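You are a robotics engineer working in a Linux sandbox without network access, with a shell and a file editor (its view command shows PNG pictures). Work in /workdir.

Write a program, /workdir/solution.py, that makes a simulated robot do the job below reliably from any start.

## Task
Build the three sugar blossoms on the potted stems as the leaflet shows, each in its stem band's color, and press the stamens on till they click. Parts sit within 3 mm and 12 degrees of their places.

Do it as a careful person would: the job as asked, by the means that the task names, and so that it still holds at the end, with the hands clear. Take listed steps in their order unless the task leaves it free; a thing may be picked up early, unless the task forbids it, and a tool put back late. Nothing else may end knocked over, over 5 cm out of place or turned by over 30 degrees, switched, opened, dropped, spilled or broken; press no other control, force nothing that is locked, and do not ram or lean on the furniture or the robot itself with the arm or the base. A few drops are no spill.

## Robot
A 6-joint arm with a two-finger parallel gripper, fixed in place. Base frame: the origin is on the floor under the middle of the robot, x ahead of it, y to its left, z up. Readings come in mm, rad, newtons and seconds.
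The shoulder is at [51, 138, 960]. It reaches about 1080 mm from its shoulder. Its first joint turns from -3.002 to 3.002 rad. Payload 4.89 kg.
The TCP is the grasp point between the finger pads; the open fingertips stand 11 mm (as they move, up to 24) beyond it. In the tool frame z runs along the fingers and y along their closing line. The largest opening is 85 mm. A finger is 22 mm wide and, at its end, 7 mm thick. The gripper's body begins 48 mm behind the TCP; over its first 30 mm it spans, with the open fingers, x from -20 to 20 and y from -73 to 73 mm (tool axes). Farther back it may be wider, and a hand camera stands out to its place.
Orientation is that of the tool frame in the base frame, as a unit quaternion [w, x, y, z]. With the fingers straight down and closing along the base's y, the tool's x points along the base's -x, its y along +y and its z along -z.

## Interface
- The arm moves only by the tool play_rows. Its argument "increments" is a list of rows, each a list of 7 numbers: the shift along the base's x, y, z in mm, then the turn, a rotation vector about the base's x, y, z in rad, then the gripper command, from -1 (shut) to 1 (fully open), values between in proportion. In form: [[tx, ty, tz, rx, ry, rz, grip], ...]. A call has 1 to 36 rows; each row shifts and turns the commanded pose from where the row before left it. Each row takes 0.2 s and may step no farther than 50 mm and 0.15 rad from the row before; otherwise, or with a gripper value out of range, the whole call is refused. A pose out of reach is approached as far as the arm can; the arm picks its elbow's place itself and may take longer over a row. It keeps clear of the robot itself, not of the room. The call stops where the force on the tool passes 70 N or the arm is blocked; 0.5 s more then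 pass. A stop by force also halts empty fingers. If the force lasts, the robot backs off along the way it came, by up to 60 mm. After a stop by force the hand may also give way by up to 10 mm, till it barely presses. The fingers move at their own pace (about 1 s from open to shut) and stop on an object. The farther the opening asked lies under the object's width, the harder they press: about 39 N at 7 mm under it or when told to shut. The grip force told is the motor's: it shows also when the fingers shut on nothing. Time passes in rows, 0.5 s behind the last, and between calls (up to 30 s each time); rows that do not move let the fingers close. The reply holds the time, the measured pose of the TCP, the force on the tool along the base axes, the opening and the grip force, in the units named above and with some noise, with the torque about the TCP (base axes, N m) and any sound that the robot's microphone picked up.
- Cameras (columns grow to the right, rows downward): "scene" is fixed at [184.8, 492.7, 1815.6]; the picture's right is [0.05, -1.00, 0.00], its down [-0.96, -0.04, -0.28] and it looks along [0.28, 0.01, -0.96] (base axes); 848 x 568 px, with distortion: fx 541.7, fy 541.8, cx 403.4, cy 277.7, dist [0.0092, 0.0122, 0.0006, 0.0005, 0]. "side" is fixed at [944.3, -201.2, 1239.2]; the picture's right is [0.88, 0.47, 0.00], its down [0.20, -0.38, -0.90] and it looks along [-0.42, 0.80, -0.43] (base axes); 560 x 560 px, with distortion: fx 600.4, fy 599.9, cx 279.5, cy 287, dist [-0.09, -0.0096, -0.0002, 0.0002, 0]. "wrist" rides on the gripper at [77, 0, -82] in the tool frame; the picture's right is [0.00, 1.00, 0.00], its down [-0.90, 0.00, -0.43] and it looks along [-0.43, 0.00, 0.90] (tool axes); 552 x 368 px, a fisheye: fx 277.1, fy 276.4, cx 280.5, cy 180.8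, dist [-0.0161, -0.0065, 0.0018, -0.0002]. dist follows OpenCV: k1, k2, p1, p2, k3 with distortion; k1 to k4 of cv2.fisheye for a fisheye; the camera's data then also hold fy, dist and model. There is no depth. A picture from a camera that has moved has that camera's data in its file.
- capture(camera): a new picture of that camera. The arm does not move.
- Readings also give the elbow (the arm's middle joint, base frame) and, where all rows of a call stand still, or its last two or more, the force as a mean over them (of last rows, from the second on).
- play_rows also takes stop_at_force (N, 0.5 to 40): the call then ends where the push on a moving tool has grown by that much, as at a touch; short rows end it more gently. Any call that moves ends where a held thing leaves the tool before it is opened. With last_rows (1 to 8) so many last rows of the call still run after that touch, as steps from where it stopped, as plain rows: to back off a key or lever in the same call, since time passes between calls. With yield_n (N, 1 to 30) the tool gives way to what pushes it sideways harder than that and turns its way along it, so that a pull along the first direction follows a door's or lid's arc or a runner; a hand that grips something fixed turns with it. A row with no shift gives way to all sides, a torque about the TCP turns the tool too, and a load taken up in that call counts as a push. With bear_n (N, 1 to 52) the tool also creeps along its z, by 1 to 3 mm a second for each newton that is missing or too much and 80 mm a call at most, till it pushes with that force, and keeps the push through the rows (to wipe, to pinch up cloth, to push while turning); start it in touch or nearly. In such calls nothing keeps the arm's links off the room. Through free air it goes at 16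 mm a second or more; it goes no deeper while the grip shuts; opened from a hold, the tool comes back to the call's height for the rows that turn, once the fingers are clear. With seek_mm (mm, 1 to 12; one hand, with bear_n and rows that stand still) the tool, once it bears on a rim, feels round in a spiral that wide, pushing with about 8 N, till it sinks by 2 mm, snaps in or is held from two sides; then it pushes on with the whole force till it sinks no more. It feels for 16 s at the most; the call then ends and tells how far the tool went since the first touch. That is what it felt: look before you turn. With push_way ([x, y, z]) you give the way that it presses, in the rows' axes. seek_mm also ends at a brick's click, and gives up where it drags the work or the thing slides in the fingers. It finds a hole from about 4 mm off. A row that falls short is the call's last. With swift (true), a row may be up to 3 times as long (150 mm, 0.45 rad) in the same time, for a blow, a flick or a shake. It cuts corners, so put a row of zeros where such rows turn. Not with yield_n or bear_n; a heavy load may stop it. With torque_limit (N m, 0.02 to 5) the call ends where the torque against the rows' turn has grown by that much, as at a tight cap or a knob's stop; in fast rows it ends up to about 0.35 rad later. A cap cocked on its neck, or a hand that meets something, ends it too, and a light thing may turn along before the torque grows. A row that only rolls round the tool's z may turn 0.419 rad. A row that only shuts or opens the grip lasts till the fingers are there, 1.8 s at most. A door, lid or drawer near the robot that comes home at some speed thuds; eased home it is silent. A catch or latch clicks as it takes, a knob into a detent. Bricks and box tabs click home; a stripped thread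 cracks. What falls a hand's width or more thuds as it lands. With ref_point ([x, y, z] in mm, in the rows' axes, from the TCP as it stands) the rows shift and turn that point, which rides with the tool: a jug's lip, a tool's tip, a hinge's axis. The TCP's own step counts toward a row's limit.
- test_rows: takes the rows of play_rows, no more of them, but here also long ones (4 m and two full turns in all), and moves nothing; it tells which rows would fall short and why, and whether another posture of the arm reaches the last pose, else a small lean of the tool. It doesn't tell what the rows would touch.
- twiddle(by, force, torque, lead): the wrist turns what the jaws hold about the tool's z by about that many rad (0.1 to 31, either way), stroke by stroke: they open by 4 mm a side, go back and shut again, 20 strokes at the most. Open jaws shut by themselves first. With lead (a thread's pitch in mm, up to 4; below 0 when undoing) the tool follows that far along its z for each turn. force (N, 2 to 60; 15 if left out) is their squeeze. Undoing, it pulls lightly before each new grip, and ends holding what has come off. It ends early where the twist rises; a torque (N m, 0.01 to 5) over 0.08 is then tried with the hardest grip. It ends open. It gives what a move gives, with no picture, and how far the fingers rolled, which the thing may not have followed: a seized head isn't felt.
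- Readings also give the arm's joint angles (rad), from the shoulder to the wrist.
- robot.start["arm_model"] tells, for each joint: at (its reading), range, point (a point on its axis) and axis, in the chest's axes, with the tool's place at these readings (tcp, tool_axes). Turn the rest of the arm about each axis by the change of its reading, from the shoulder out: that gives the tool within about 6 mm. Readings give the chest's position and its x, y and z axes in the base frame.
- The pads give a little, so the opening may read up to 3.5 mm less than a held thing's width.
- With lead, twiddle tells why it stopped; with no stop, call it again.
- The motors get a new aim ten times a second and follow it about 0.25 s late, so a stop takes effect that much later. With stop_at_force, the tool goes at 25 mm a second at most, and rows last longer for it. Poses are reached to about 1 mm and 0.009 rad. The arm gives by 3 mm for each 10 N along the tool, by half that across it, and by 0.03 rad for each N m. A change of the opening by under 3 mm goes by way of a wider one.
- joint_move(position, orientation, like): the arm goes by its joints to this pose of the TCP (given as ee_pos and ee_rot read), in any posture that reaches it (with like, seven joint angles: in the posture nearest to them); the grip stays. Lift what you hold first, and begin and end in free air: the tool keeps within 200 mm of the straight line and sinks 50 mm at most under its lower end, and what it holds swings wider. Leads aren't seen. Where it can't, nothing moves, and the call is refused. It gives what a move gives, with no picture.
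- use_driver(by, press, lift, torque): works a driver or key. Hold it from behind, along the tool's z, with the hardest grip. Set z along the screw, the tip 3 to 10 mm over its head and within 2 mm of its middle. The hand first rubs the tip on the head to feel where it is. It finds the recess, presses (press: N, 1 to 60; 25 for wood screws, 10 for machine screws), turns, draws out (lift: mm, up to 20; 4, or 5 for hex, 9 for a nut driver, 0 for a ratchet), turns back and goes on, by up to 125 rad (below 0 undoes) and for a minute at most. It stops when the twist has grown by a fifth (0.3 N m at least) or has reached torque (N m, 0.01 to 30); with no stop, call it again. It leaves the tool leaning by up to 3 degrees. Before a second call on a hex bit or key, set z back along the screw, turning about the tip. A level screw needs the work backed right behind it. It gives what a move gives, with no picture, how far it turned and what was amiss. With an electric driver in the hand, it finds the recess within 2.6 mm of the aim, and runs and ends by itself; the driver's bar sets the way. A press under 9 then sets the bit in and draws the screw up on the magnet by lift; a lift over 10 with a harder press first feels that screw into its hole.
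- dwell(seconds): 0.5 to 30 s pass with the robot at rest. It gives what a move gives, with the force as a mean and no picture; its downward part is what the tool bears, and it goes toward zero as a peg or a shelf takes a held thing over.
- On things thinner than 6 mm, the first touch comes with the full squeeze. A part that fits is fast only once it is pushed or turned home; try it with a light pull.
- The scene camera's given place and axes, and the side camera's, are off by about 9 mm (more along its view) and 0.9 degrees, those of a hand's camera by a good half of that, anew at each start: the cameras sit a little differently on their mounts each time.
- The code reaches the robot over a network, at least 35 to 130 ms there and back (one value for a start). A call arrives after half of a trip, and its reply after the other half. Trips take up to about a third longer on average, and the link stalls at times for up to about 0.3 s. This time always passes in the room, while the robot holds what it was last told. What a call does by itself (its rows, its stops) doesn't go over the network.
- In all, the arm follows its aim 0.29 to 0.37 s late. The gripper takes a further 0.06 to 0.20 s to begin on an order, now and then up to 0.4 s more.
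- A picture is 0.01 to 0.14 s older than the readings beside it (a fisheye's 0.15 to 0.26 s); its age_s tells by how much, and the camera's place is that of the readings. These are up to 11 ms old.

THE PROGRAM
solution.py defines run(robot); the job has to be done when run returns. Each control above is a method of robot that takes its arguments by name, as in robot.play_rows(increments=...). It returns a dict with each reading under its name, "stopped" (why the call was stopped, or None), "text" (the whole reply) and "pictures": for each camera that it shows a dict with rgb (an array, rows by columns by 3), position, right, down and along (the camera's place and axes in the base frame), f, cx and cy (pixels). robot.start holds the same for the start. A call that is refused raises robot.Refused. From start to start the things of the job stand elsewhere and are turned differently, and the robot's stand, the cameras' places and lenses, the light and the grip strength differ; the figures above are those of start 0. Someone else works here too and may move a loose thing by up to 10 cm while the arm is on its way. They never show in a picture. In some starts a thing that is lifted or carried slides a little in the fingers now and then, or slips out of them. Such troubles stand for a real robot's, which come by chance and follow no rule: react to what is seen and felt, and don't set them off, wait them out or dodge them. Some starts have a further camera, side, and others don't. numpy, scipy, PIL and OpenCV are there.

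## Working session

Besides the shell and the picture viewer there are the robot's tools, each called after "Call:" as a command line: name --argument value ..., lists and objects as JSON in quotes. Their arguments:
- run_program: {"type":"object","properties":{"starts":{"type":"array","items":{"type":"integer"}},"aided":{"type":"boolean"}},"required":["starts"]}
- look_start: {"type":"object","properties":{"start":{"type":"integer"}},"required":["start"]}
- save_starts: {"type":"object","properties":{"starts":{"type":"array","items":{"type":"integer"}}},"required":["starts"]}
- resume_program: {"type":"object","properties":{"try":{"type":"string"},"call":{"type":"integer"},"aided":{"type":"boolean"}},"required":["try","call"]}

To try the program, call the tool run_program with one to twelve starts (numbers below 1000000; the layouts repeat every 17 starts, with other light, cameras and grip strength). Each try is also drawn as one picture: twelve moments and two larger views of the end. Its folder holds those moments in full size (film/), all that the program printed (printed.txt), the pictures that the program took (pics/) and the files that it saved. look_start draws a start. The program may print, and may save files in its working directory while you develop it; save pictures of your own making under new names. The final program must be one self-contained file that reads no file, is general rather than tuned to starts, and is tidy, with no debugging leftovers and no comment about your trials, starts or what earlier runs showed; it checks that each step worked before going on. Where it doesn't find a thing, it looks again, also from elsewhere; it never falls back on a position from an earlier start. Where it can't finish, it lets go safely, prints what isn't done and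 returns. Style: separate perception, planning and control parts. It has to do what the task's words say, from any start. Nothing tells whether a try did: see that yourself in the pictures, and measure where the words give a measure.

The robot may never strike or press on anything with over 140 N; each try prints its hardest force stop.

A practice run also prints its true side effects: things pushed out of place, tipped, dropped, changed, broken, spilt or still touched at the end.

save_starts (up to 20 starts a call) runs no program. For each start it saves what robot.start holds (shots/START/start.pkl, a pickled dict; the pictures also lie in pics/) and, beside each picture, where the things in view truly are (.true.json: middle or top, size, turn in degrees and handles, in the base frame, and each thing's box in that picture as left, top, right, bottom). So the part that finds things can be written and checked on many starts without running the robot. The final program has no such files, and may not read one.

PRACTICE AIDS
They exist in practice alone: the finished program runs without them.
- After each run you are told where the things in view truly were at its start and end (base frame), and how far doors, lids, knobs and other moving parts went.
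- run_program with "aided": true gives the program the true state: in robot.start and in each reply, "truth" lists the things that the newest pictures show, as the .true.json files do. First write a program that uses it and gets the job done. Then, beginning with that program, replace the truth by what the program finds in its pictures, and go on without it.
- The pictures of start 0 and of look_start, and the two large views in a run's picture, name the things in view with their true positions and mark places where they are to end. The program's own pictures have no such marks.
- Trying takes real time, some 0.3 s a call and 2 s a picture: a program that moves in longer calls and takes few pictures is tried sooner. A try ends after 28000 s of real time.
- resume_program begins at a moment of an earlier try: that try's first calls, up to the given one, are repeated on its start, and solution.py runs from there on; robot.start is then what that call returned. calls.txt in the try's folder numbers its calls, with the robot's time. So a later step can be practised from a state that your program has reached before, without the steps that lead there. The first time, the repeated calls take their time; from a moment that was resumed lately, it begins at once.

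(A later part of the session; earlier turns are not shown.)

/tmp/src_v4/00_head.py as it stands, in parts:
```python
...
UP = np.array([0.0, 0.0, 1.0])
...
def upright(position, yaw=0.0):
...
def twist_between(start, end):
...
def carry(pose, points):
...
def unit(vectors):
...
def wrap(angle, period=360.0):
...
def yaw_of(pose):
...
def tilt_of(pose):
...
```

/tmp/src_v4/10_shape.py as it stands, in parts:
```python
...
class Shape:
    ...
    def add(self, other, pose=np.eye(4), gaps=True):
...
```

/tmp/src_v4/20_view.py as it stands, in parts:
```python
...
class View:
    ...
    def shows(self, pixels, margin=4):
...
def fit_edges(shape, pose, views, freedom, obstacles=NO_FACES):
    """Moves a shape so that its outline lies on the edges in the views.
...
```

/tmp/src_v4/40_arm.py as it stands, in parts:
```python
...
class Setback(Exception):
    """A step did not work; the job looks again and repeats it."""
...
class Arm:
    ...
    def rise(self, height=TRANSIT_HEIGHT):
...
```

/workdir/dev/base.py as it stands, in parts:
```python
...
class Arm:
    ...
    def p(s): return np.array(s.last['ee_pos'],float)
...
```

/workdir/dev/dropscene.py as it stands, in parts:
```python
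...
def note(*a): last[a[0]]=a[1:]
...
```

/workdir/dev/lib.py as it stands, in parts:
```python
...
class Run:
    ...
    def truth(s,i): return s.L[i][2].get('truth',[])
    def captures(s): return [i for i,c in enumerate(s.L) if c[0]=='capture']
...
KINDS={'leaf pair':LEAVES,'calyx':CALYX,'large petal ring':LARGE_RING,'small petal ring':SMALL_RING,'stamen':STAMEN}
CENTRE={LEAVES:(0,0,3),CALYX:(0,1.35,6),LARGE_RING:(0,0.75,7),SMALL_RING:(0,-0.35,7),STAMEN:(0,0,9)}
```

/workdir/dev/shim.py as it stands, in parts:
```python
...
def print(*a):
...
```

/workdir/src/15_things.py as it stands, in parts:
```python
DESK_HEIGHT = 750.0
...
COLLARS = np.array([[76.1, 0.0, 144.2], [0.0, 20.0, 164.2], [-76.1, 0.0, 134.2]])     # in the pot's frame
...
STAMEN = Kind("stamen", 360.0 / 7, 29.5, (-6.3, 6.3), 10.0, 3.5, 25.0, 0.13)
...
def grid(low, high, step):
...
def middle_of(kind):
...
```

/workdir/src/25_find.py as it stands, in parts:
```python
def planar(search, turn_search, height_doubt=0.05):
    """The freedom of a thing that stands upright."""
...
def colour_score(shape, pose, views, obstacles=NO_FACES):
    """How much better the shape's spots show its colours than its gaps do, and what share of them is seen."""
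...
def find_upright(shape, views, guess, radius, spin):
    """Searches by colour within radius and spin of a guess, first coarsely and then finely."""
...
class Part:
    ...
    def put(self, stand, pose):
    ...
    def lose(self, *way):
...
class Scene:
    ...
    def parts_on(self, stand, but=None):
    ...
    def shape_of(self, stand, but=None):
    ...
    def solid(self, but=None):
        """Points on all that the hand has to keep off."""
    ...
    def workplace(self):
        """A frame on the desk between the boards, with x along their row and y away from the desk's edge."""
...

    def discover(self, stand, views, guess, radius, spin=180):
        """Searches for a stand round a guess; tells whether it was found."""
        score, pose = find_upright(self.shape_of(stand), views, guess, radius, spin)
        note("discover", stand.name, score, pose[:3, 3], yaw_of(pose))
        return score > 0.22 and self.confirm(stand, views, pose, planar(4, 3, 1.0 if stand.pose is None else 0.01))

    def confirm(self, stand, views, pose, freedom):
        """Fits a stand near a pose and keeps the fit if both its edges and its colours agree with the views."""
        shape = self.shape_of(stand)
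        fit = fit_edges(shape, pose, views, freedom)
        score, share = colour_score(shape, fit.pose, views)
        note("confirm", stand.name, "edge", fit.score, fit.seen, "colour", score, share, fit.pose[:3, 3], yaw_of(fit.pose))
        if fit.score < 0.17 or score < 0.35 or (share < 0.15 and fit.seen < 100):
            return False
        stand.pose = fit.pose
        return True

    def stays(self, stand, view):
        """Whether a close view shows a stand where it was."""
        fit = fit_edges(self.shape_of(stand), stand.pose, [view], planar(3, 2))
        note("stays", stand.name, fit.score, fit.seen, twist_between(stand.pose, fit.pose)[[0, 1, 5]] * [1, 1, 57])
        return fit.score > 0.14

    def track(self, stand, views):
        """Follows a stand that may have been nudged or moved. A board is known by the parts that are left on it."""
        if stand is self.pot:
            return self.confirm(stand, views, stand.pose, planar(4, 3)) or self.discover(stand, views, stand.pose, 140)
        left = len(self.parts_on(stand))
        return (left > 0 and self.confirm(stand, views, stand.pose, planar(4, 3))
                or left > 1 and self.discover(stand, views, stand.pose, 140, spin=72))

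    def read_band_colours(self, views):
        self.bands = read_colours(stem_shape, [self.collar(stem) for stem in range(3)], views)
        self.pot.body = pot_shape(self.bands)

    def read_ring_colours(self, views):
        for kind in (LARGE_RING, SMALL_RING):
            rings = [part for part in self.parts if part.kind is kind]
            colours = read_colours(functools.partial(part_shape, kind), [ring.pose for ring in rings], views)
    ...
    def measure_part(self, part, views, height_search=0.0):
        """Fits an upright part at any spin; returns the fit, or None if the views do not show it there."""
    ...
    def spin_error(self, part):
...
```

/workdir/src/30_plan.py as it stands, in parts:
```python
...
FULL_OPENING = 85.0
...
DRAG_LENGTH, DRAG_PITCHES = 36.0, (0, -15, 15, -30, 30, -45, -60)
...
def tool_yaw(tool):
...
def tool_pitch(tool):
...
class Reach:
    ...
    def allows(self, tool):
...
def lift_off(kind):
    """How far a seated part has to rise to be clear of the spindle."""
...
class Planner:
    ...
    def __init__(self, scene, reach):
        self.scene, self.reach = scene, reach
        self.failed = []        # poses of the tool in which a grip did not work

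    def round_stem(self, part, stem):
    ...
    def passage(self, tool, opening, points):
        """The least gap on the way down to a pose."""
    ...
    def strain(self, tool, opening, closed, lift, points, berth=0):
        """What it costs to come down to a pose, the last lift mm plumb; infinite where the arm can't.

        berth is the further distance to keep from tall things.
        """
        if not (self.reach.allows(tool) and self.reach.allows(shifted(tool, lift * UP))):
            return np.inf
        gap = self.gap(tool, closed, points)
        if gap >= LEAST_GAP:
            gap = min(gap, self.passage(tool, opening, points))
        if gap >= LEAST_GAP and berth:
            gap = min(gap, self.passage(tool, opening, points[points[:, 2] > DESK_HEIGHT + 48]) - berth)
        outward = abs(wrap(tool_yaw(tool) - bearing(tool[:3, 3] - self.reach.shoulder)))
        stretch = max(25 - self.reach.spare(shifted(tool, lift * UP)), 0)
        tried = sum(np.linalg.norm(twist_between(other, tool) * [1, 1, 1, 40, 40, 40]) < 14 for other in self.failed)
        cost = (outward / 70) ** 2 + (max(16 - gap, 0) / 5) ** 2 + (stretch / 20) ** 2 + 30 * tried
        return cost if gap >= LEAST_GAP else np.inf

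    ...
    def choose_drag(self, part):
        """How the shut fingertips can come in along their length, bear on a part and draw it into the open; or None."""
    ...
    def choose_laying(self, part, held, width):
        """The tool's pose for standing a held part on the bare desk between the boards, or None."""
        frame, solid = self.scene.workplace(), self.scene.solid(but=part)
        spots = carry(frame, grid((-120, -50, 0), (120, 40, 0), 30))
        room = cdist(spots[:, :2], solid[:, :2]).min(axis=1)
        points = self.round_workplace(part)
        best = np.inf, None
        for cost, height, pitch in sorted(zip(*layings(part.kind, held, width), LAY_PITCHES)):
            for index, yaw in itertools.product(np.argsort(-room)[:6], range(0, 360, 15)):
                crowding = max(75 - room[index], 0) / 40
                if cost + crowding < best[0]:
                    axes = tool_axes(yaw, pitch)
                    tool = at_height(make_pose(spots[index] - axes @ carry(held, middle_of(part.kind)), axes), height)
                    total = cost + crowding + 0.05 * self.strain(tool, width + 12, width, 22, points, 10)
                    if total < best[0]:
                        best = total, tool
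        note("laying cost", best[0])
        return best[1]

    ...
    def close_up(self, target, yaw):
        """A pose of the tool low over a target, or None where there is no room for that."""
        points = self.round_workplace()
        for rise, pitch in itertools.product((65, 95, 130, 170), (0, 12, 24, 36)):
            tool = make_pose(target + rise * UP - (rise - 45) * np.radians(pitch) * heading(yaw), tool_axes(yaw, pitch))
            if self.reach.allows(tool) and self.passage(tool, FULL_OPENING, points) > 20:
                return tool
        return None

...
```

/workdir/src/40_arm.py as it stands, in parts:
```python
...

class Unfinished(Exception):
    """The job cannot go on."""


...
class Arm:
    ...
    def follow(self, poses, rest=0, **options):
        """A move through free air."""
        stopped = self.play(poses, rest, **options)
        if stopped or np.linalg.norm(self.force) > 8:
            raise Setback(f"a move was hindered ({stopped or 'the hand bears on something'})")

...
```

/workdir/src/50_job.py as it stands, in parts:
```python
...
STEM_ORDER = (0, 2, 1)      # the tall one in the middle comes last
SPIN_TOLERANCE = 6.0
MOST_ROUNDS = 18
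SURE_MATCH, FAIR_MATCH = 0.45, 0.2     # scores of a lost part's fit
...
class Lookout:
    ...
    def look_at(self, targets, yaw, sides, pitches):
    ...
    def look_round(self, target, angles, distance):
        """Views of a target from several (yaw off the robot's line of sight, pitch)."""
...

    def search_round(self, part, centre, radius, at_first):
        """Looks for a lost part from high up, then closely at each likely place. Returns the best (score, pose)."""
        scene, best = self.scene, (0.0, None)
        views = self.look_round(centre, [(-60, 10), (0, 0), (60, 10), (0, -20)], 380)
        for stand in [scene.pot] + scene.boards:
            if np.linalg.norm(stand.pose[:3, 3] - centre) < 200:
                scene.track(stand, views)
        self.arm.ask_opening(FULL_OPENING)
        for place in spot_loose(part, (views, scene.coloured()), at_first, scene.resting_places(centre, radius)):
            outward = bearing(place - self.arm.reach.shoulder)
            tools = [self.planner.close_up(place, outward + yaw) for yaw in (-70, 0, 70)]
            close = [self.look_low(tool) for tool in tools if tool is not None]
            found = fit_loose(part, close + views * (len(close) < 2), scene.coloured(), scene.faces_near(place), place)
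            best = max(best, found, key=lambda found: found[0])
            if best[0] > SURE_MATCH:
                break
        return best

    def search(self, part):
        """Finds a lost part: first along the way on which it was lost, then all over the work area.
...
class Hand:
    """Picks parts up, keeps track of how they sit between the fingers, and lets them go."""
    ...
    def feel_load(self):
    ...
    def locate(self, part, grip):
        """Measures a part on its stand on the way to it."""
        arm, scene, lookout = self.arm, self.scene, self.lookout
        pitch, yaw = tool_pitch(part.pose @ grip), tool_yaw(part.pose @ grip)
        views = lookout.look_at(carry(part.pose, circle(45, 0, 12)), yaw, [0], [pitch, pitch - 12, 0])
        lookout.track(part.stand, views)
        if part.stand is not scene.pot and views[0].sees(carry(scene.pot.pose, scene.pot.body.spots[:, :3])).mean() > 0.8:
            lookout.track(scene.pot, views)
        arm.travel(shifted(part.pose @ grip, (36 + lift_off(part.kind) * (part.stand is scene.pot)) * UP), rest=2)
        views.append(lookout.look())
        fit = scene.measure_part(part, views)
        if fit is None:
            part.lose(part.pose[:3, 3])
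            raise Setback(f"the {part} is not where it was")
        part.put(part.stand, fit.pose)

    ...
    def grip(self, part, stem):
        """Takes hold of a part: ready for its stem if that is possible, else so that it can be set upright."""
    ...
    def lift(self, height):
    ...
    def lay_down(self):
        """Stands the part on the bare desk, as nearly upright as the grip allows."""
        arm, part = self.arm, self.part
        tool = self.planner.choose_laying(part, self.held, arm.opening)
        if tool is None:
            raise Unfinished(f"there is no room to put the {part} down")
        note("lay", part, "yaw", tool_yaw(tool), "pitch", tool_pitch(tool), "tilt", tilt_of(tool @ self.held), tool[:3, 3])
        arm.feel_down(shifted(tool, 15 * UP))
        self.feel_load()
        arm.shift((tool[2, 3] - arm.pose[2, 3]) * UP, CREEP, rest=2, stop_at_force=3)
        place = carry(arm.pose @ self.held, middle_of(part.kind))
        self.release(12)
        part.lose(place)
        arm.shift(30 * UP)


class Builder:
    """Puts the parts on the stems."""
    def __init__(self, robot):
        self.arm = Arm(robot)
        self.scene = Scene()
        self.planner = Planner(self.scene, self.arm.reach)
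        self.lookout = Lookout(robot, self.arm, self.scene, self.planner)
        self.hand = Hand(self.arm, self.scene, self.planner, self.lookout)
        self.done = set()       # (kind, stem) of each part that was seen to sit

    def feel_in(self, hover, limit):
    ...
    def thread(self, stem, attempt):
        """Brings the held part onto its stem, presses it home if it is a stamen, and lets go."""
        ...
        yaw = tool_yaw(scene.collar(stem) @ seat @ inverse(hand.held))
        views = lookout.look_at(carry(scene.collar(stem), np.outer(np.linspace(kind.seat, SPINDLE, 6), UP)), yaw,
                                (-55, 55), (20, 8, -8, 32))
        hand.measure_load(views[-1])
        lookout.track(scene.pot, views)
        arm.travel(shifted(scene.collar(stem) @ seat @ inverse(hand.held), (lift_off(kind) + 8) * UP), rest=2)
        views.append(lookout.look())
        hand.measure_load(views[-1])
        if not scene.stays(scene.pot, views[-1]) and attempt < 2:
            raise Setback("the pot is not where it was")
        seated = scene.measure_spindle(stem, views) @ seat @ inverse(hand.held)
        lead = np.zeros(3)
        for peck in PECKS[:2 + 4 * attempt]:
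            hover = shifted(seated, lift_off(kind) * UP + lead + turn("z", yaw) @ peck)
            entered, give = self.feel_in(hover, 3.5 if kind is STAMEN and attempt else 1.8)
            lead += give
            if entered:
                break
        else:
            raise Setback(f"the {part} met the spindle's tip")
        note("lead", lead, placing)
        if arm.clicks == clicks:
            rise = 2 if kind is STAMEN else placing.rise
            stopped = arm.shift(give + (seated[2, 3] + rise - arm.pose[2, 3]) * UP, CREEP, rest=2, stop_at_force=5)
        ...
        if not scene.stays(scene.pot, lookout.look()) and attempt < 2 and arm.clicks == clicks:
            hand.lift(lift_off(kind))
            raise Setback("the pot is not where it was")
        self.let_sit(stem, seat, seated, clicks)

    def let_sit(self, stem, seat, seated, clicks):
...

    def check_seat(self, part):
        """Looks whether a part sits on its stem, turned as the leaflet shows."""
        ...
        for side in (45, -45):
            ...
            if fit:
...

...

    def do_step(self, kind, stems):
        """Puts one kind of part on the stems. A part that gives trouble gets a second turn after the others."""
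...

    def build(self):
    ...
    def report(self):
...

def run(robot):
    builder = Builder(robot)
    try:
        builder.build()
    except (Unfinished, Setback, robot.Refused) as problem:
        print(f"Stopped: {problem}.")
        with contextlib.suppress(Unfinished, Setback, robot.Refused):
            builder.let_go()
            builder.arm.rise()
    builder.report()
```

```bash
cd /workdir && cat > dev/ed.py <<'E'
F='/workdir/src/25_find.py'; L='/workdir/src/27_loose.py'; P='/workdir/src/30_plan.py'; J='/workdir/src/50_job.py'; T='/workdir/src/15_things.py'; A='/workdir/src/40_arm.py'; V='/workdir/src/20_view.py'
def sub(p,old,new,n=1):
    s=open(p).read(); assert s.count(old)==n,(p,old,s.count(old)); open(p,'w').write(s.replace(old,new))
def between(p,a,b,new):
    s=open(p).read(); i=s.index(a); j=s.index(b,i+1) if b else len(s); open(p,'w').write(s[:i]+new+s[j:])
E
python - <<'E'
exec(open('/workdir/dev/ed.py').read())
between(F,'    def discover(self','    def stays(self','''    def discover(self, stand, views, guess, radius, spin=180):
        """Searches for a stand round a guess; tells whether it was found."""
        score, pose = find_upright(self.shape_of(stand), views, guess, radius, spin)
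        note("discover", stand.name, score, pose[:3, 3], yaw_of(pose))
        return score > 0.22 and self.confirm(stand, views, pose, 0.17)

    def confirm(self, stand, views, pose, least=0.22):
        """Fits a stand near a pose and keeps the fit if both its edges and its colours agree with the views."""
        shape = self.shape_of(stand)
        if not len(shape.edges):
            return False
        fit = fit_edges(shape, pose, views, planar(4, 3, 1.0 if stand.pose is None else 0.05))
        score, share = colour_score(shape, fit.pose, views)
        note("confirm", stand.name, "edge", fit.score, fit.seen, "colour", score, share, fit.pose[:3, 3], yaw_of(fit.pose))
        if fit.score < least or score < 0.35 or (share < 0.15 and fit.seen < 100):
            return False
        stand.pose = fit.pose
        return True

''')
between(F,'    def track(self','    def read_band_colours','''    def track(self, stand, views):
        """Follows a stand that may have been moved, in views from all round. A board is known by the parts left on it."""
        if stand is self.pot:
            return self.discover(stand, views, stand.pose, 140) or self.confirm(stand, views, stand.pose, 0.17)
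        return (self.confirm(stand, views, stand.pose, 0.17)
                or len(self.parts_on(stand)) > 1 and self.discover(stand, views, stand.pose, 140, spin=72))

''')
sub(A,'''class Unfinished(Exception):''','''class Hindered(Setback):
    """A move that should have been free was not."""


class Unfinished(Exception):''')
sub(A,'''raise Setback(f"a move was hindered''','''raise Hindered(f"a move was hindered''')
sub(P,'''        self.failed = []        # poses of the tool in which a grip did not work
''','''        self.failed = []        # poses of the tool in which a grip or a move did not work

    def failures_at(self, tool):
        """How often it went wrong in about this pose, or plumb above it."""
        return sum(np.linalg.norm(twist_between(other, tool) * [1, 1, 0, 40, 40, 40]) < 14 for other in self.failed)
''')
sub(P,'''        tried = sum(np.linalg.norm(twist_between(other, tool) * [1, 1, 1, 40, 40, 40]) < 14 for other in self.failed)
''','')
sub(P,"+ 30 * tried","+ 30 * self.failures_at(tool)")
sub(P,'''        frame, solid = self.scene.workplace(), self.scene.solid(but=part)
        spots = carry(frame, grid((-120, -50, 0), (120, 40, 0), 30))
        room = cdist(spots[:, :2], solid[:, :2]).min(axis=1)
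''','''        spots = carry(self.scene.workplace(), grid((-120, -50, 0), (120, 40, 0), 30))
        taken = np.vstack([self.scene.solid(but=part)] + [tool[:3, 3] for tool in self.failed])
        room = cdist(spots[:, :2], taken[:, :2]).min(axis=1)
''')
sub(P,"if self.reach.allows(tool) and self.passage(tool, FULL_OPENING, points) > 20:","if self.reach.allows(tool) and not self.failures_at(tool) and self.passage(tool, FULL_OPENING, points) > 20:")
between(J,'    def track(self, stand','    def search_round','''    def track(self, stand, views):
        """Brings a stand's pose up to date; where the views do not show it there, it is searched for."""
        if not self.scene.confirm(stand, views, stand.pose):
            self.relocate(stand)

    def relocate(self, stand):
        """Searches for a stand round its last place, and calls for a new plan if it has moved."""
        scene, before = self.scene, stand.pose
        seen = any(scene.track(stand, self.look_round(before[:3, 3] + 60 * UP, angles, 340)) for angles in (ALL_ROUND, ASKANCE))
        if not seen and stand is scene.pot:
            raise Setback("the pot is not to be seen")
        if np.linalg.norm(stand.pose[:3, 3] - before[:3, 3]) + 1.5 * abs(wrap(yaw_of(stand.pose) - yaw_of(before))) > 8:
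            raise Setback(f"the {stand.name} has moved")

''')
sub(J,"views = self.look_round(centre, [(-60, 10), (0, 0), (60, 10), (0, -20)], 380)","views = self.look_round(centre, ALL_ROUND, 380)")
sub(J,'''            if np.linalg.norm(stand.pose[:3, 3] - centre) < 200:
                scene.track(stand, views)
''','''            if np.linalg.norm(stand.pose[:3, 3] - centre) < 200 and not scene.confirm(stand, views, stand.pose):
                scene.track(stand, views)
''')
sub(J,'''PECKS = ''','''ALL_ROUND = (-60, 10), (0, 0), (60, 10), (0, -20)       # views as (yaw off the robot's line of sight, pitch)
ASKANCE = (-100, 5), (-30, 22), (30, 22), (100, 5)
PECKS = ''')
sub(J,"scene.pot.body.spots[:, :3])).mean() > 0.8","scene.pot.body.spots[:, :3])).mean() > 0.5")
sub(J,'''        arm, part = self.arm, self.part
        tool = self.planner.choose_laying''','''        arm, part, pot = self.arm, self.part, self.scene.pot
        with contextlib.suppress(Setback):
            self.lookout.track(pot, self.lookout.look_round(pot.pose[:3, 3] + 100 * UP, [(0, 8)], 300))
        self.feel_load()
        tool = self.planner.choose_laying''')
sub(J,'''        if not scene.stays(scene.pot, views[-1]) and attempt < 2:
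            raise Setback("the pot is not where it was")
''','''        if not scene.stays(scene.pot, views[-1]) and attempt < 2:
            self.start_over(0)
''')
sub(J,'''            hand.lift(lift_off(kind))
            raise Setback("the pot is not where it was")
        self.let_sit(stem, seat, seated, clicks)
''','''            self.start_over(lift_off(kind))
        self.let_sit(stem, seat, seated, clicks)

    def start_over(self, rise):
        """Takes the part away from a stem that is not seen where it should be."""
        self.hand.lift(rise)
        self.lookout.relocate(self.scene.pot)
        raise Setback("the pot was not seen from close by")
''')
between(J,'    def check_seat(self','    def do_step(self','''    def measure_seated(self, part):
        """Looks at a part that should be on a stem, till it is seen turned right. Returns whether it is there."""
        scene, yaw, views = self.scene, tool_yaw(self.arm.goal), []
        for side in (45, -45):
            views += self.lookout.look_at(carry(part.pose, part.shape.edges[::6, 0]), yaw, [side], (5, 20, -10))
            self.lookout.track(scene.pot, views)
            fit = scene.measure_part(part, views)
            if fit:
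                part.put(scene.pot, upright(part.pose[:3, 3], yaw_of(fit.pose)))
                if scene.spin_error(part) < SPIN_TOLERANCE:
                    break
        return fit is not None

    def sits_right(self, part):
        """Whether a part that was put on its stem is turned as the leaflet shows."""
        if not self.measure_seated(part):
            part.lose(part.pose[:3, 3])
            raise Setback(f"the {part} is not on its stem")
        return self.scene.spin_error(part) < SPIN_TOLERANCE

    def find(self, part, stem):
        """Finds a lost part; one that was lost over its stem may have slid down the spindle."""
        seat, found = self.scene.seat(part.kind, stem), False
        if np.linalg.norm(part.way[:, :2] - seat[:2, 3], axis=1).min() < 120:
            guess = copy.copy(part)
            guess.put(self.scene.pot, seat)
            if self.measure_seated(guess):
                return part.put(self.scene.pot, guess.pose)
        self.lookout.search(part)

    @contextlib.contextmanager
    def attempt(self):
        try:
            yield
        except Setback as setback:
            print(f"Trying again: {setback}.")
            if isinstance(setback, Hindered):
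                self.planner.failed.append(self.arm.pose)

    def mount(self, part, stem):
        """Works on a part, from wherever it is, till it sits on its stem. A stamen is known to sit by its click."""
        hand, attempts = self.hand, 0
        for _ in range(MOST_ROUNDS):
            with self.attempt():
                if hand.part:
                    hand.feel_load()
                    if not hand.fit_to_thread or attempts > 2:
                        hand.lay_down()
                    else:
                        attempts += 1
                        self.thread(stem, attempts - 1)
                        if part.kind is STAMEN:
                            return
                if part.local is None:
                    self.find(part, stem)
                seated, attempts = part.stand is self.scene.pot, 0
                if seated and part.kind is not STAMEN and self.sits_right(part):
                    return
                hand.grip(part, stem)
                if seated and part.kind is STAMEN:
                    return self.let_sit(stem, upright(STAMEN.seat * UP), self.arm.pose, self.arm.clicks)
                hand.lift(14 + lift_off(part.kind) * seated)
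        raise Unfinished(f"the {part} could not be put on")

    def let_go(self):
        """Puts down what the hand still holds."""
        for _ in range(5):
            with self.attempt():
                if self.hand.part:
                    self.hand.lay_down()
        if self.hand.part:
            raise Unfinished(f"the {self.hand.part} could not be put down")

''')
sub(J,"seat, found = self.scene.seat(part.kind, stem), False","seat = self.scene.seat(part.kind, stem)")
between(J,'def run(robot):',None,'''def run(robot):
    builder = Builder(robot)
    try:
        builder.build()
    except Exception as problem:        # whatever it was, the hand must not keep a part or stay among the stems
        note("STOP", __import__("traceback").format_exc())
        print(f"Stopped: {problem}.")
        with contextlib.suppress(Unfinished, Setback, robot.Refused):
            builder.let_go()
            builder.arm.rise()
    builder.report()
''')
E
grep -n "def lift" -A3 src/50_job.py; grep -n "def path" -A14 src/30_plan.py | grep count
```

```text
257:    def lift(self, height):
258-        self.arm.shift(height * UP, CREEP * 2)
259-        self.feel_load()
260-
87-        count = int(max(np.linalg.norm(twist[:3]) / step, swing / 0.13)) + 1
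89-        for share in np.arange(1, count + 1) / count:
```

```bash
cd /workdir && python - <<'E'
exec(open('/workdir/dev/ed.py').read())
sub(J,"SPIN_TOLERANCE = 6.0\n","SPIN_AIM, SPIN_LIMIT = 6.0, 9.0\n")
sub(J,'''                if scene.spin_error(part) < SPIN_TOLERANCE:
                    break''','''                if scene.spin_error(part) < SPIN_AIM:
                    break''')
sub(J,'''        """Whether a part that was put on its stem is turned as the leaflet shows."""
''','''        """Whether a part on its stem is turned as the leaflet shows; the first look is the stricter."""
''')
sub(J,'''        return self.scene.spin_error(part) < SPIN_TOLERANCE
''','''        tolerance = SPIN_LIMIT if part in self.inspected else SPIN_AIM
        self.inspected.add(part)
        return self.scene.spin_error(part) < tolerance
''')
sub(J,'''        self.done = set()       # (kind, stem) of each part that was seen to sit
''','''        self.inspected = set()
        self.done = set()       # (kind, stem) of each part that is known to sit
''')
E
cat > dev/x_drag.py <<'E'
_DR=dict(seen=set(),rng=np.random.default_rng(int(_time.time()*1000)%99999))
_grip=Hand.grip
def _grip2(self,part,stem):
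    global DRAG_PITCHES
    if part.stand is None and id(part) not in _DR['seen'] and part.pose[2,3]<DESK_HEIGHT+24:
        _DR['seen'].add(id(part)); keep=DRAG_PITCHES; DRAG_PITCHES=(int(_DR['rng'].choice([0,0,15,30,30,-45,-60])),)
        drag=self.planner.choose_drag(part); DRAG_PITCHES=keep; drag=drag or self.planner.choose_drag(part)
        if drag:
            before=carry(part.pose,middle_of(part.kind)); t=tilt_of(part.pose); self.drag(part,drag); self.lookout.search(part)
            moved=carry(part.pose,middle_of(part.kind))-before
            note('DRAGGED',part,'pitch %.0f tilt %.0f->%.0f along %.0f of 36, total %.0f'%(tool_pitch(drag.touch),t,tilt_of(part.pose),moved@unit(drag.shift),np.linalg.norm(moved)))
    return _grip(self,part,stem)
Hand.grip=_grip2
E
cat > dev/final_err.py <<'E'
exec(open('/workdir/dev/lib.py').read())
# paste-free check of the end state of aided runs: newest truth of everything near the stems
for name in sys.argv[1:]:
    R=Run(name); seen={}
    for i in R.captures():
        T=R.truth(i); p=[t for t in T if t['name']=='potted stems']
        if not p: continue
        P=upright((*p[0]['centre'][:2],750),p[0]['yaw'])
        for t in T:
            k=KINDS.get(t['name'])
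            for s in range(3) if k else ():
                c=carry(P,COLLARS[s]+(0,0,k.seat+CENTRE[k][2]))
                if np.linalg.norm((t['centre']-c)[:2])<9 and abs(t['centre'][2]-c[2])<8: seen[s,k.name]=(t['centre'][2]-c[2],wrap(t['yaw']-p[0]['yaw'],k.period)*(k is not STAMEN))
    a=np.abs(list(seen.values())); print(name,len(seen),'max dz %.1f max spin %.0f'%tuple(a.max(0)))
E
python dev/build.py x_moved
```

```text
2165 lines
```

Call:
run_program --starts '[0,3,9,14,16]' --aided true

```text
start 0: the program ran to its end; ended at 1205 s after 710 calls; force stops 0; side effects: none; picture: runs/018_start0/film.png
truly, at the start (base frame, mm): potted stems middle [557.0, 562.0, 851.0], turned -114.0 degrees; leaf pair middle [684.0, 427.0, 778.0], turned -41.0 degrees; calyx middle [613.0, 379.0, 781.0], turned -41.0 degrees; large petal ring middle [321.0, 802.0, 782.0], turned -44.0 degrees; small petal ring middle [327.0, 678.0, 782.0], turned -44.0 degrees; leaf pair middle [753.0, 369.0, 778.0], turned -41.0 degrees; calyx middle [648.0, 350.0, 781.0], turned -41.0 degrees; large petal ring middle [386.0, 740.0, 782.0], turned -44.0 degrees; small petal ring middle [197.0, 802.0, 782.0], turned -44.0 degrees; leaf pair middle [821.0, 310.0, 778.0], turned -41.0 degrees; calyx middle [682.0, 321.0, 781.0], turned -41.0 degrees; large petal ring middle [256.0, 864.0, 782.0], turned -44.0 degrees; small petal ring middle [262.0, 740.0, 782.0], turned -44.0 degrees; stamen middle [715.0, 290.0, 784.0], turned 139.0 degrees; stamen middle [749.0, 261.0, 784.0], turned 139.0 degrees; stamen middle [783.0, 232.0, 784.0], turned 139.0 degrees
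truly, at the end (base frame, mm): potted stems middle [556.0, 563.0, 851.0], turned -115.0 degrees; leaf pair middle [520.0, 497.0, 898.0], turned 64.0 degrees; calyx middle [520.0, 498.0, 907.0], turned 29.0 degrees; large petal ring middle [586.0, 634.0, 909.0], turned -43.0 degrees; small petal ring middle [584.0, 633.0, 915.0], turned -43.0 degrees; leaf pair middle [585.0, 633.0, 888.0], turned 66.0 degrees; calyx middle [585.0, 635.0, 897.0], turned 30.0 degrees; large petal ring middle [572.0, 557.0, 939.0], turned -44.0 degrees; small petal ring middle [570.0, 556.0, 945.0], turned -116.0 degrees; leaf pair middle [571.0, 557.0, 918.0], turned 65.0 degrees; calyx middle [570.0, 557.0, 927.0], turned 29.0 degrees; large petal ring middle [521.0, 497.0, 919.0], turned -44.0 degrees; small petal ring middle [519.0, 496.0, 925.0], turned -44.0 degrees; stamen middle [520.0, 496.0, 933.0], turned 175.0 degrees; stamen middle [585.0, 633.0, 923.0], turned 171.0 degrees; stamen middle [571.0, 556.0, 953.0], turned 147.0 degrees
Trying again: the green leaf pair is not where it was.
Trying again: the green leaf pair cannot be put on as it is held.
Trying again: the pot has moved.
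Trying again: the board of petals has moved.
Trying again: the board of greens has moved.
Trying again: the yellow stamen is not where it was.
real 1239 s, cpu 96 s, 225 pictures

start 3: the program ran to its end; ended at 908 s after 603 calls; force stops 0; side effects: none; picture: runs/018_start3/film.png
truly, at the start (base frame, mm): potted stems middle [518.0, 578.0, 851.0], turned 18.0 degrees; leaf pair middle [626.0, 449.0, 778.0], turned -50.0 degrees; calyx middle [548.0, 413.0, 781.0], turned -50.0 degrees; large petal ring middle [271.0, 831.0, 782.0], turned -52.0 degrees; small petal ring middle [259.0, 707.0, 782.0], turned -52.0 degrees; leaf pair middle [684.0, 379.0, 778.0], turned -50.0 degrees; calyx middle [577.0, 378.0, 781.0], turned -50.0 degrees; large petal ring middle [326.0, 760.0, 782.0], turned -52.0 degrees; small petal ring middle [148.0, 849.0, 782.0], turned -52.0 degrees; leaf pair middle [741.0, 310.0, 778.0], turned -50.0 degrees; calyx middle [606.0, 344.0, 781.0], turned -50.0 degrees; large petal ring middle [216.0, 902.0, 782.0], turned -52.0 degrees; small petal ring middle [203.0, 778.0, 782.0], turned -52.0 degrees; stamen middle [633.0, 308.0, 784.0], turned 130.0 degrees; stamen middle [662.0, 274.0, 784.0], turned 130.0 degrees; stamen middle [691.0, 239.0, 784.0], turned 130.0 degrees
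truly, at the end (base frame, mm): potted stems middle [517.0, 578.0, 851.0], turned 20.0 degrees; leaf pair middle [589.0, 599.0, 898.0], turned 19.0 degrees; calyx middle [589.0, 600.0, 907.0], turned 19.0 degrees; large petal ring middle [447.0, 548.0, 909.0], turned -124.0 degrees; small petal ring middle [446.0, 548.0, 915.0], turned -53.0 degrees; leaf pair middle [447.0, 548.0, 888.0], turned 19.0 degrees; calyx middle [447.0, 550.0, 897.0], turned 19.0 degrees; large petal ring middle [512.0, 593.0, 939.0], turned -53.0 degrees; small petal ring middle [511.0, 592.0, 945.0], turned -53.0 degrees; leaf pair middle [511.0, 592.0, 918.0], turned 19.0 degrees; calyx middle [511.0, 593.0, 927.0], turned 19.0 degrees; large petal ring middle [590.0, 600.0, 919.0], turned -53.0 degrees; small petal ring middle [589.0, 599.0, 925.0], turned -55.0 degrees; stamen middle [590.0, 599.0, 933.0], turned 149.0 degrees; stamen middle [447.0, 548.0, 923.0], turned 148.0 degrees; stamen middle [511.0, 593.0, 953.0], turned 148.0 degrees
Trying again: the board of greens has moved.
Trying again: the pot has moved.
Trying again: the board of petals has moved.
real 970 s, cpu 67 s, 188 pictures

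start 9: the program ran to its end; ended at 1067 s after 674 calls; force stops 0; side effects: none; picture: runs/018_start9/film.png
truly, at the start (base frame, mm): potted stems middle [552.0, 602.0, 851.0], turned -149.0 degrees; leaf pair middle [666.0, 420.0, 778.0], turned -56.0 degrees; calyx middle [585.0, 393.0, 781.0], turned -56.0 degrees; large petal ring middle [342.0, 734.0, 782.0], turned -48.0 degrees; small petal ring middle [339.0, 610.0, 782.0], turned -48.0 degrees; leaf pair middle [716.0, 345.0, 778.0], turned -56.0 degrees; calyx middle [609.0, 355.0, 781.0], turned -56.0 degrees; large petal ring middle [402.0, 668.0, 782.0], turned -48.0 degrees; small petal ring middle [218.0, 743.0, 782.0], turned -48.0 degrees; leaf pair middle [765.0, 270.0, 778.0], turned -56.0 degrees; calyx middle [634.0, 318.0, 781.0], turned -56.0 degrees; large petal ring middle [281.0, 801.0, 782.0], turned -48.0 degrees; small petal ring middle [278.0, 677.0, 782.0], turned -48.0 degrees; stamen middle [658.0, 280.0, 784.0], turned 124.0 degrees; stamen middle [683.0, 242.0, 784.0], turned 124.0 degrees; stamen middle [708.0, 205.0, 784.0], turned 124.0 degrees
truly, at the end (base frame, mm): potted stems middle [551.0, 603.0, 851.0], turned -148.0 degrees; leaf pair middle [485.0, 565.0, 898.0], turned -148.0 degrees; calyx middle [486.0, 566.0, 907.0], turned -76.0 degrees; large petal ring middle [614.0, 647.0, 909.0], turned -75.0 degrees; small petal ring middle [612.0, 646.0, 915.0], turned -76.0 degrees; leaf pair middle [613.0, 646.0, 888.0], turned -148.0 degrees; calyx middle [613.0, 647.0, 897.0], turned -3.0 degrees; large petal ring middle [560.0, 589.0, 939.0], turned -76.0 degrees; small petal ring middle [558.0, 589.0, 945.0], turned -76.0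 degrees; leaf pair middle [559.0, 589.0, 918.0], turned 32.0 degrees; calyx middle [559.0, 590.0, 927.0], turned -4.0 degrees; large petal ring middle [486.0, 566.0, 919.0], turned -78.0 degrees; small petal ring middle [483.0, 566.0, 925.0], turned -78.0 degrees; stamen middle [484.0, 566.0, 933.0], turned 134.0 degrees; stamen middle [613.0, 647.0, 923.0], turned 137.0 degrees; stamen middle [559.0, 589.0, 953.0], turned 137.0 degrees
Trying again: the board of greens has moved.
Trying again: a move was hindered (stopped in row 14: the held thing left the tool; the commanded pose is now the measured one).
Trying again: the pot has moved.
Trying again: the board of petals has moved.
real 1008 s, cpu 85 s, 194 pictures

start 14: the program ran to its end; ended at 1041 s after 639 calls; force stops 0; side effects: none; picture: runs/018_start14/film.png
truly, at the start (base frame, mm): potted stems middle [590.0, 660.0, 851.0], turned 32.0 degrees; leaf pair middle [723.0, 461.0, 778.0], turned -40.0 degrees; calyx middle [653.0, 412.0, 781.0], turned -40.0 degrees; large petal ring middle [419.0, 814.0, 782.0], turned -60.0 degrees; small petal ring middle [390.0, 693.0, 782.0], turned -60.0 degrees; leaf pair middle [792.0, 404.0, 778.0], turned -40.0 degrees; calyx middle [687.0, 383.0, 781.0], turned -40.0 degrees; large petal ring middle [464.0, 736.0, 782.0], turned -60.0 degrees; small petal ring middle [300.0, 849.0, 782.0], turned -60.0 degrees; leaf pair middle [861.0, 346.0, 778.0], turned -40.0 degrees; calyx middle [722.0, 354.0, 781.0], turned -40.0 degrees; large petal ring middle [374.0, 892.0, 782.0], turned -60.0 degrees; small petal ring middle [345.0, 771.0, 782.0], turned -60.0 degrees; stamen middle [755.0, 325.0, 784.0], turned 140.0 degrees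; stamen middle [790.0, 296.0, 784.0], turned 140.0 degrees; stamen middle [825.0, 267.0, 784.0], turned 140.0 degrees
truly, at the end (base frame, mm): potted stems middle [590.0, 659.0, 851.0], turned 31.0 degrees; leaf pair middle [656.0, 696.0, 898.0], turned 31.0 degrees; calyx middle [656.0, 697.0, 907.0], turned 31.0 degrees; large petal ring middle [528.0, 617.0, 909.0], turned -40.0 degrees; small petal ring middle [527.0, 616.0, 915.0], turned -40.0 degrees; leaf pair middle [527.0, 616.0, 888.0], turned 32.0 degrees; calyx middle [526.0, 617.0, 897.0], turned 32.0 degrees; large petal ring middle [582.0, 674.0, 939.0], turned -41.0 degrees; small petal ring middle [581.0, 674.0, 945.0], turned -112.0 degrees; leaf pair middle [582.0, 673.0, 918.0], turned 31.0 degrees; calyx middle [581.0, 674.0, 927.0], turned 31.0 degrees; large petal ring middle [658.0, 696.0, 919.0], turned -41.0 degrees; small petal ring middle [657.0, 696.0, 925.0], turned -114.0 degrees; stamen middle [657.0, 696.0, 933.0], turned 160.0 degrees; stamen middle [527.0, 617.0, 923.0], turned 150.0 degrees; stamen middle [582.0, 673.0, 953.0], turned 161.0 degrees
Trying again: the board of greens has moved.
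Trying again: the pot has moved.
Trying again: the purple large ring cannot be put on as it is held.
Trying again: the board of petals has moved.
Trying again: the yellow stamen is not where it was.
real 1072 s, cpu 82 s, 199 pictures

start 16: the program ran to its end; ended at 1111 s after 680 calls; force stops 0; side effects: none; picture: runs/018_start16/film.png
truly, at the start (base frame, mm): potted stems middle [523.0, 550.0, 851.0], turned 76.0 degrees; leaf pair middle [639.0, 427.0, 778.0], turned -46.0 degrees; calyx middle [563.0, 386.0, 781.0], turned -46.0 degrees; large petal ring middle [257.0, 741.0, 782.0], turned -35.0 degrees; small petal ring middle [281.0, 619.0, 782.0], turned -35.0 degrees; leaf pair middle [701.0, 362.0, 778.0], turned -46.0 degrees; calyx middle [595.0, 353.0, 781.0], turned -46.0 degrees; large petal ring middle [330.0, 690.0, 782.0], turned -35.0 degrees; small petal ring middle [134.0, 723.0, 782.0], turned -35.0 degrees; leaf pair middle [763.0, 297.0, 778.0], turned -46.0 degrees; calyx middle [626.0, 321.0, 781.0], turned -46.0 degrees; large petal ring middle [183.0, 793.0, 782.0], turned -35.0 degrees; small petal ring middle [207.0, 671.0, 782.0], turned -35.0 degrees; stamen middle [656.0, 287.0, 784.0], turned 134.0 degrees; stamen middle [687.0, 255.0, 784.0], turned 134.0 degrees; stamen middle [718.0, 222.0, 784.0], turned 134.0 degrees
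truly, at the end (base frame, mm): potted stems middle [523.0, 550.0, 851.0], turned 76.0 degrees; leaf pair middle [546.0, 622.0, 898.0], turned 76.0 degrees; calyx middle [546.0, 624.0, 907.0], turned 4.0 degrees; large petal ring middle [510.0, 475.0, 909.0], turned -67.0 degrees; small petal ring middle [509.0, 475.0, 915.0], turned -65.0 degrees; leaf pair middle [510.0, 475.0, 888.0], turned 76.0 degrees; calyx middle [509.0, 476.0, 897.0], turned 4.0 degrees; large petal ring middle [509.0, 553.0, 939.0], turned -67.0 degrees; small petal ring middle [507.0, 553.0, 945.0], turned -67.0 degrees; leaf pair middle [508.0, 553.0, 918.0], turned 76.0 degrees; calyx middle [507.0, 554.0, 927.0], turned 5.0 degrees; large petal ring middle [546.0, 622.0, 919.0], turned -68.0 degrees; small petal ring middle [545.0, 622.0, 925.0], turned -68.0 degrees; stamen middle [545.0, 623.0, 933.0], turned 155.0 degrees; stamen middle [509.0, 475.0, 923.0], turned 155.0 degrees; stamen middle [508.0, 553.0, 953.0], turned 155.0 degrees
Trying again: the pot has moved.
Trying again: the board of greens has moved.
Trying again: the board of petals has moved.
Trying again: the pink large ring is not where it was.
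Trying again: the pink small ring is not where it was.
real 1119 s, cpu 78 s, 221 pictures
```

```bash
cd /workdir; python dev/final_err.py $(ls runs | grep ^018); python dev/story.py $(ls runs | grep ^018) | grep "not where\|cannot\|hindered" | cut -c1-330; rm -rf /tmp/src_v5; cp -r src /tmp/src_v5; python dev/build.py x_inject x_drag
```

```text
018_start0 15 max dz 1.3 max spin 1
018_start14 15 max dz 2.3 max spin 1
018_start16 15 max dz 3.3 max spin 3
018_start3 15 max dz 4.3 max spin 2
018_start9 15 max dz 2.3 max spin 2
24 DROP moved green leaf pair [ 36. -28.] pinch(p0 w21) <green leaf pair is not where it was.> fit(.56,.63 z28 t1) grip(p-1 w74) =74 OK@76
86 DROP moved pot [35. 83.] -24 <green leaf pair cannot be put on as it is held.> lay(p0 t0) fit(.59,.72 z3 t1) grip(p1 w74) =74 OK@152
636 DROP moved board of greens [-31.  -4.] -17 grip(p0 w13) <yellow stamen is not where it was.> fit(.48,.91 z35 t0) grip(p0 w13) =13 OK@709
265 DROP moved pot [13. 52.] 2 <purple large ring cannot be put on as it is held.> lay(p12 t0) fit(.50,.90 z6 t2) grip(p14 w55) =55 OK@328
549 DROP moved yellow stamen [-9. 36.] grip(p0 w13) <yellow stamen is not where it was.> fit(.45,.93 z31 t0) grip(p0 w13) =13 OK@606
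328 DROP moved pink large ring [-13. -34.] grip(p0 w55) <pink large ring is not where it was.> fit(.43,.86 z31 t0) grip(p0 w55) =54 OK@380
494 DROP moved board of petals [-38.  -1.] 14 grip(p0 w40) <pink small ring is not where it was.> fit(.44,.78 z31 t1) grip(p-1 w40) =40 OK@561
80 DROP moved pot [ 67. -23.] -22 <a move was hindered : held thing left tool> <pot has moved.> fit(.56,.76 z5 t15) pinch(p-0 w21) =20 lay(p0 t15) fit(.57,.72 z3 t2) grip(p1 w74) =74 OK@182
2183 lines
```

```bash
cd /workdir; ls; ls runs | tail -20; wc -l src/*.py solution.py; cat dev/x_drag.py; cat dev/x_inject.py
```

```text
dev
pics
runs
shots
solution.py
src
start0
015_start109
016_start1
016_start10
016_start12
016_start13
016_start15
016_start2
016_start5
016_start6
017_start0
017_start11
017_start3
017_start4
017_start7
017_start9
018_start0
018_start14
018_start16
018_start3
018_start9
    88 src/00_head.py
   121 src/10_shape.py
   146 src/15_things.py
   239 src/20_view.py
   327 src/25_find.py
   108 src/27_loose.py
   400 src/30_plan.py
   172 src/40_arm.py
   503 src/50_job.py
  2182 solution.py
  4286 total
_DR=dict(seen=set(),rng=np.random.default_rng(int(_time.time()*1000)%99999))
_grip=Hand.grip
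def _grip2(self,part,stem):
    global DRAG_PITCHES
    if part.stand is None and id(part) not in _DR['seen'] and part.pose[2,3]<DESK_HEIGHT+24:
        _DR['seen'].add(id(part)); keep=DRAG_PITCHES; DRAG_PITCHES=(int(_DR['rng'].choice([0,0,15,30,30,-45,-60])),)
        drag=self.planner.choose_drag(part); DRAG_PITCHES=keep; drag=drag or self.planner.choose_drag(part)
        if drag:
            before=carry(part.pose,middle_of(part.kind)); t=tilt_of(part.pose); self.drag(part,drag); self.lookout.search(part)
            moved=carry(part.pose,middle_of(part.kind))-before
            note('DRAGGED',part,'pitch %.0f tilt %.0f->%.0f along %.0f of 36, total %.0f'%(tool_pitch(drag.touch),t,tilt_of(part.pose),moved@unit(drag.shift),np.linalg.norm(moved)))
    return _grip(self,part,stem)
Hand.grip=_grip2
_INJ=dict(armed=False,rng=None,seen=set())
_lift=Hand.lift
def _lift2(self,h):
    _lift(self,h)
    if _INJ['rng'] is None: _INJ['rng']=np.random.default_rng(int(abs(self.arm.reading['ee_pos'][0])*10))
    if id(self.part) not in _INJ['seen']:
        _INJ['seen'].add(id(self.part)); _INJ['armed']=_INJ['rng'].random()<(0.35 if self.part.kind is LEAVES else 0.6); _INJ['name']=str(self.part)
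Hand.lift=_lift2
_ga=_Spy.__getattr__
def _ga2(s,n):
    f=_ga(s,n)
    def g(**k):
        if n=='play_rows' and _INJ['armed']:
            rows=np.array(k['increments']); rng=_INJ['rng']
            if np.linalg.norm(rows[:,:2].sum(0))>60 or rng.random()<0.35:
                _INJ['armed']=False; i=int(rng.choice([0,0,1,2,rng.integers(len(rows))])); i=min(i,len(rows)-1)
                rows=np.r_[rows,[[0]*6+[rows[-1,6]]]*2][:36]
                rows[i:,6]=np.minimum(rows[i:,6]+10/42.5,1); k=dict(k,increments=rows.tolist()); note('INJECT',_INJ['name'],i,len(rows))
        return f(**k)
    return g
_Spy.__getattr__=_ga2
_print0=_print
def print(*a):
    note('>>',*a)
    if 'is on the' not in str(a[0]) and 'not in the hand' not in str(a[0]): _print0(*a)
```

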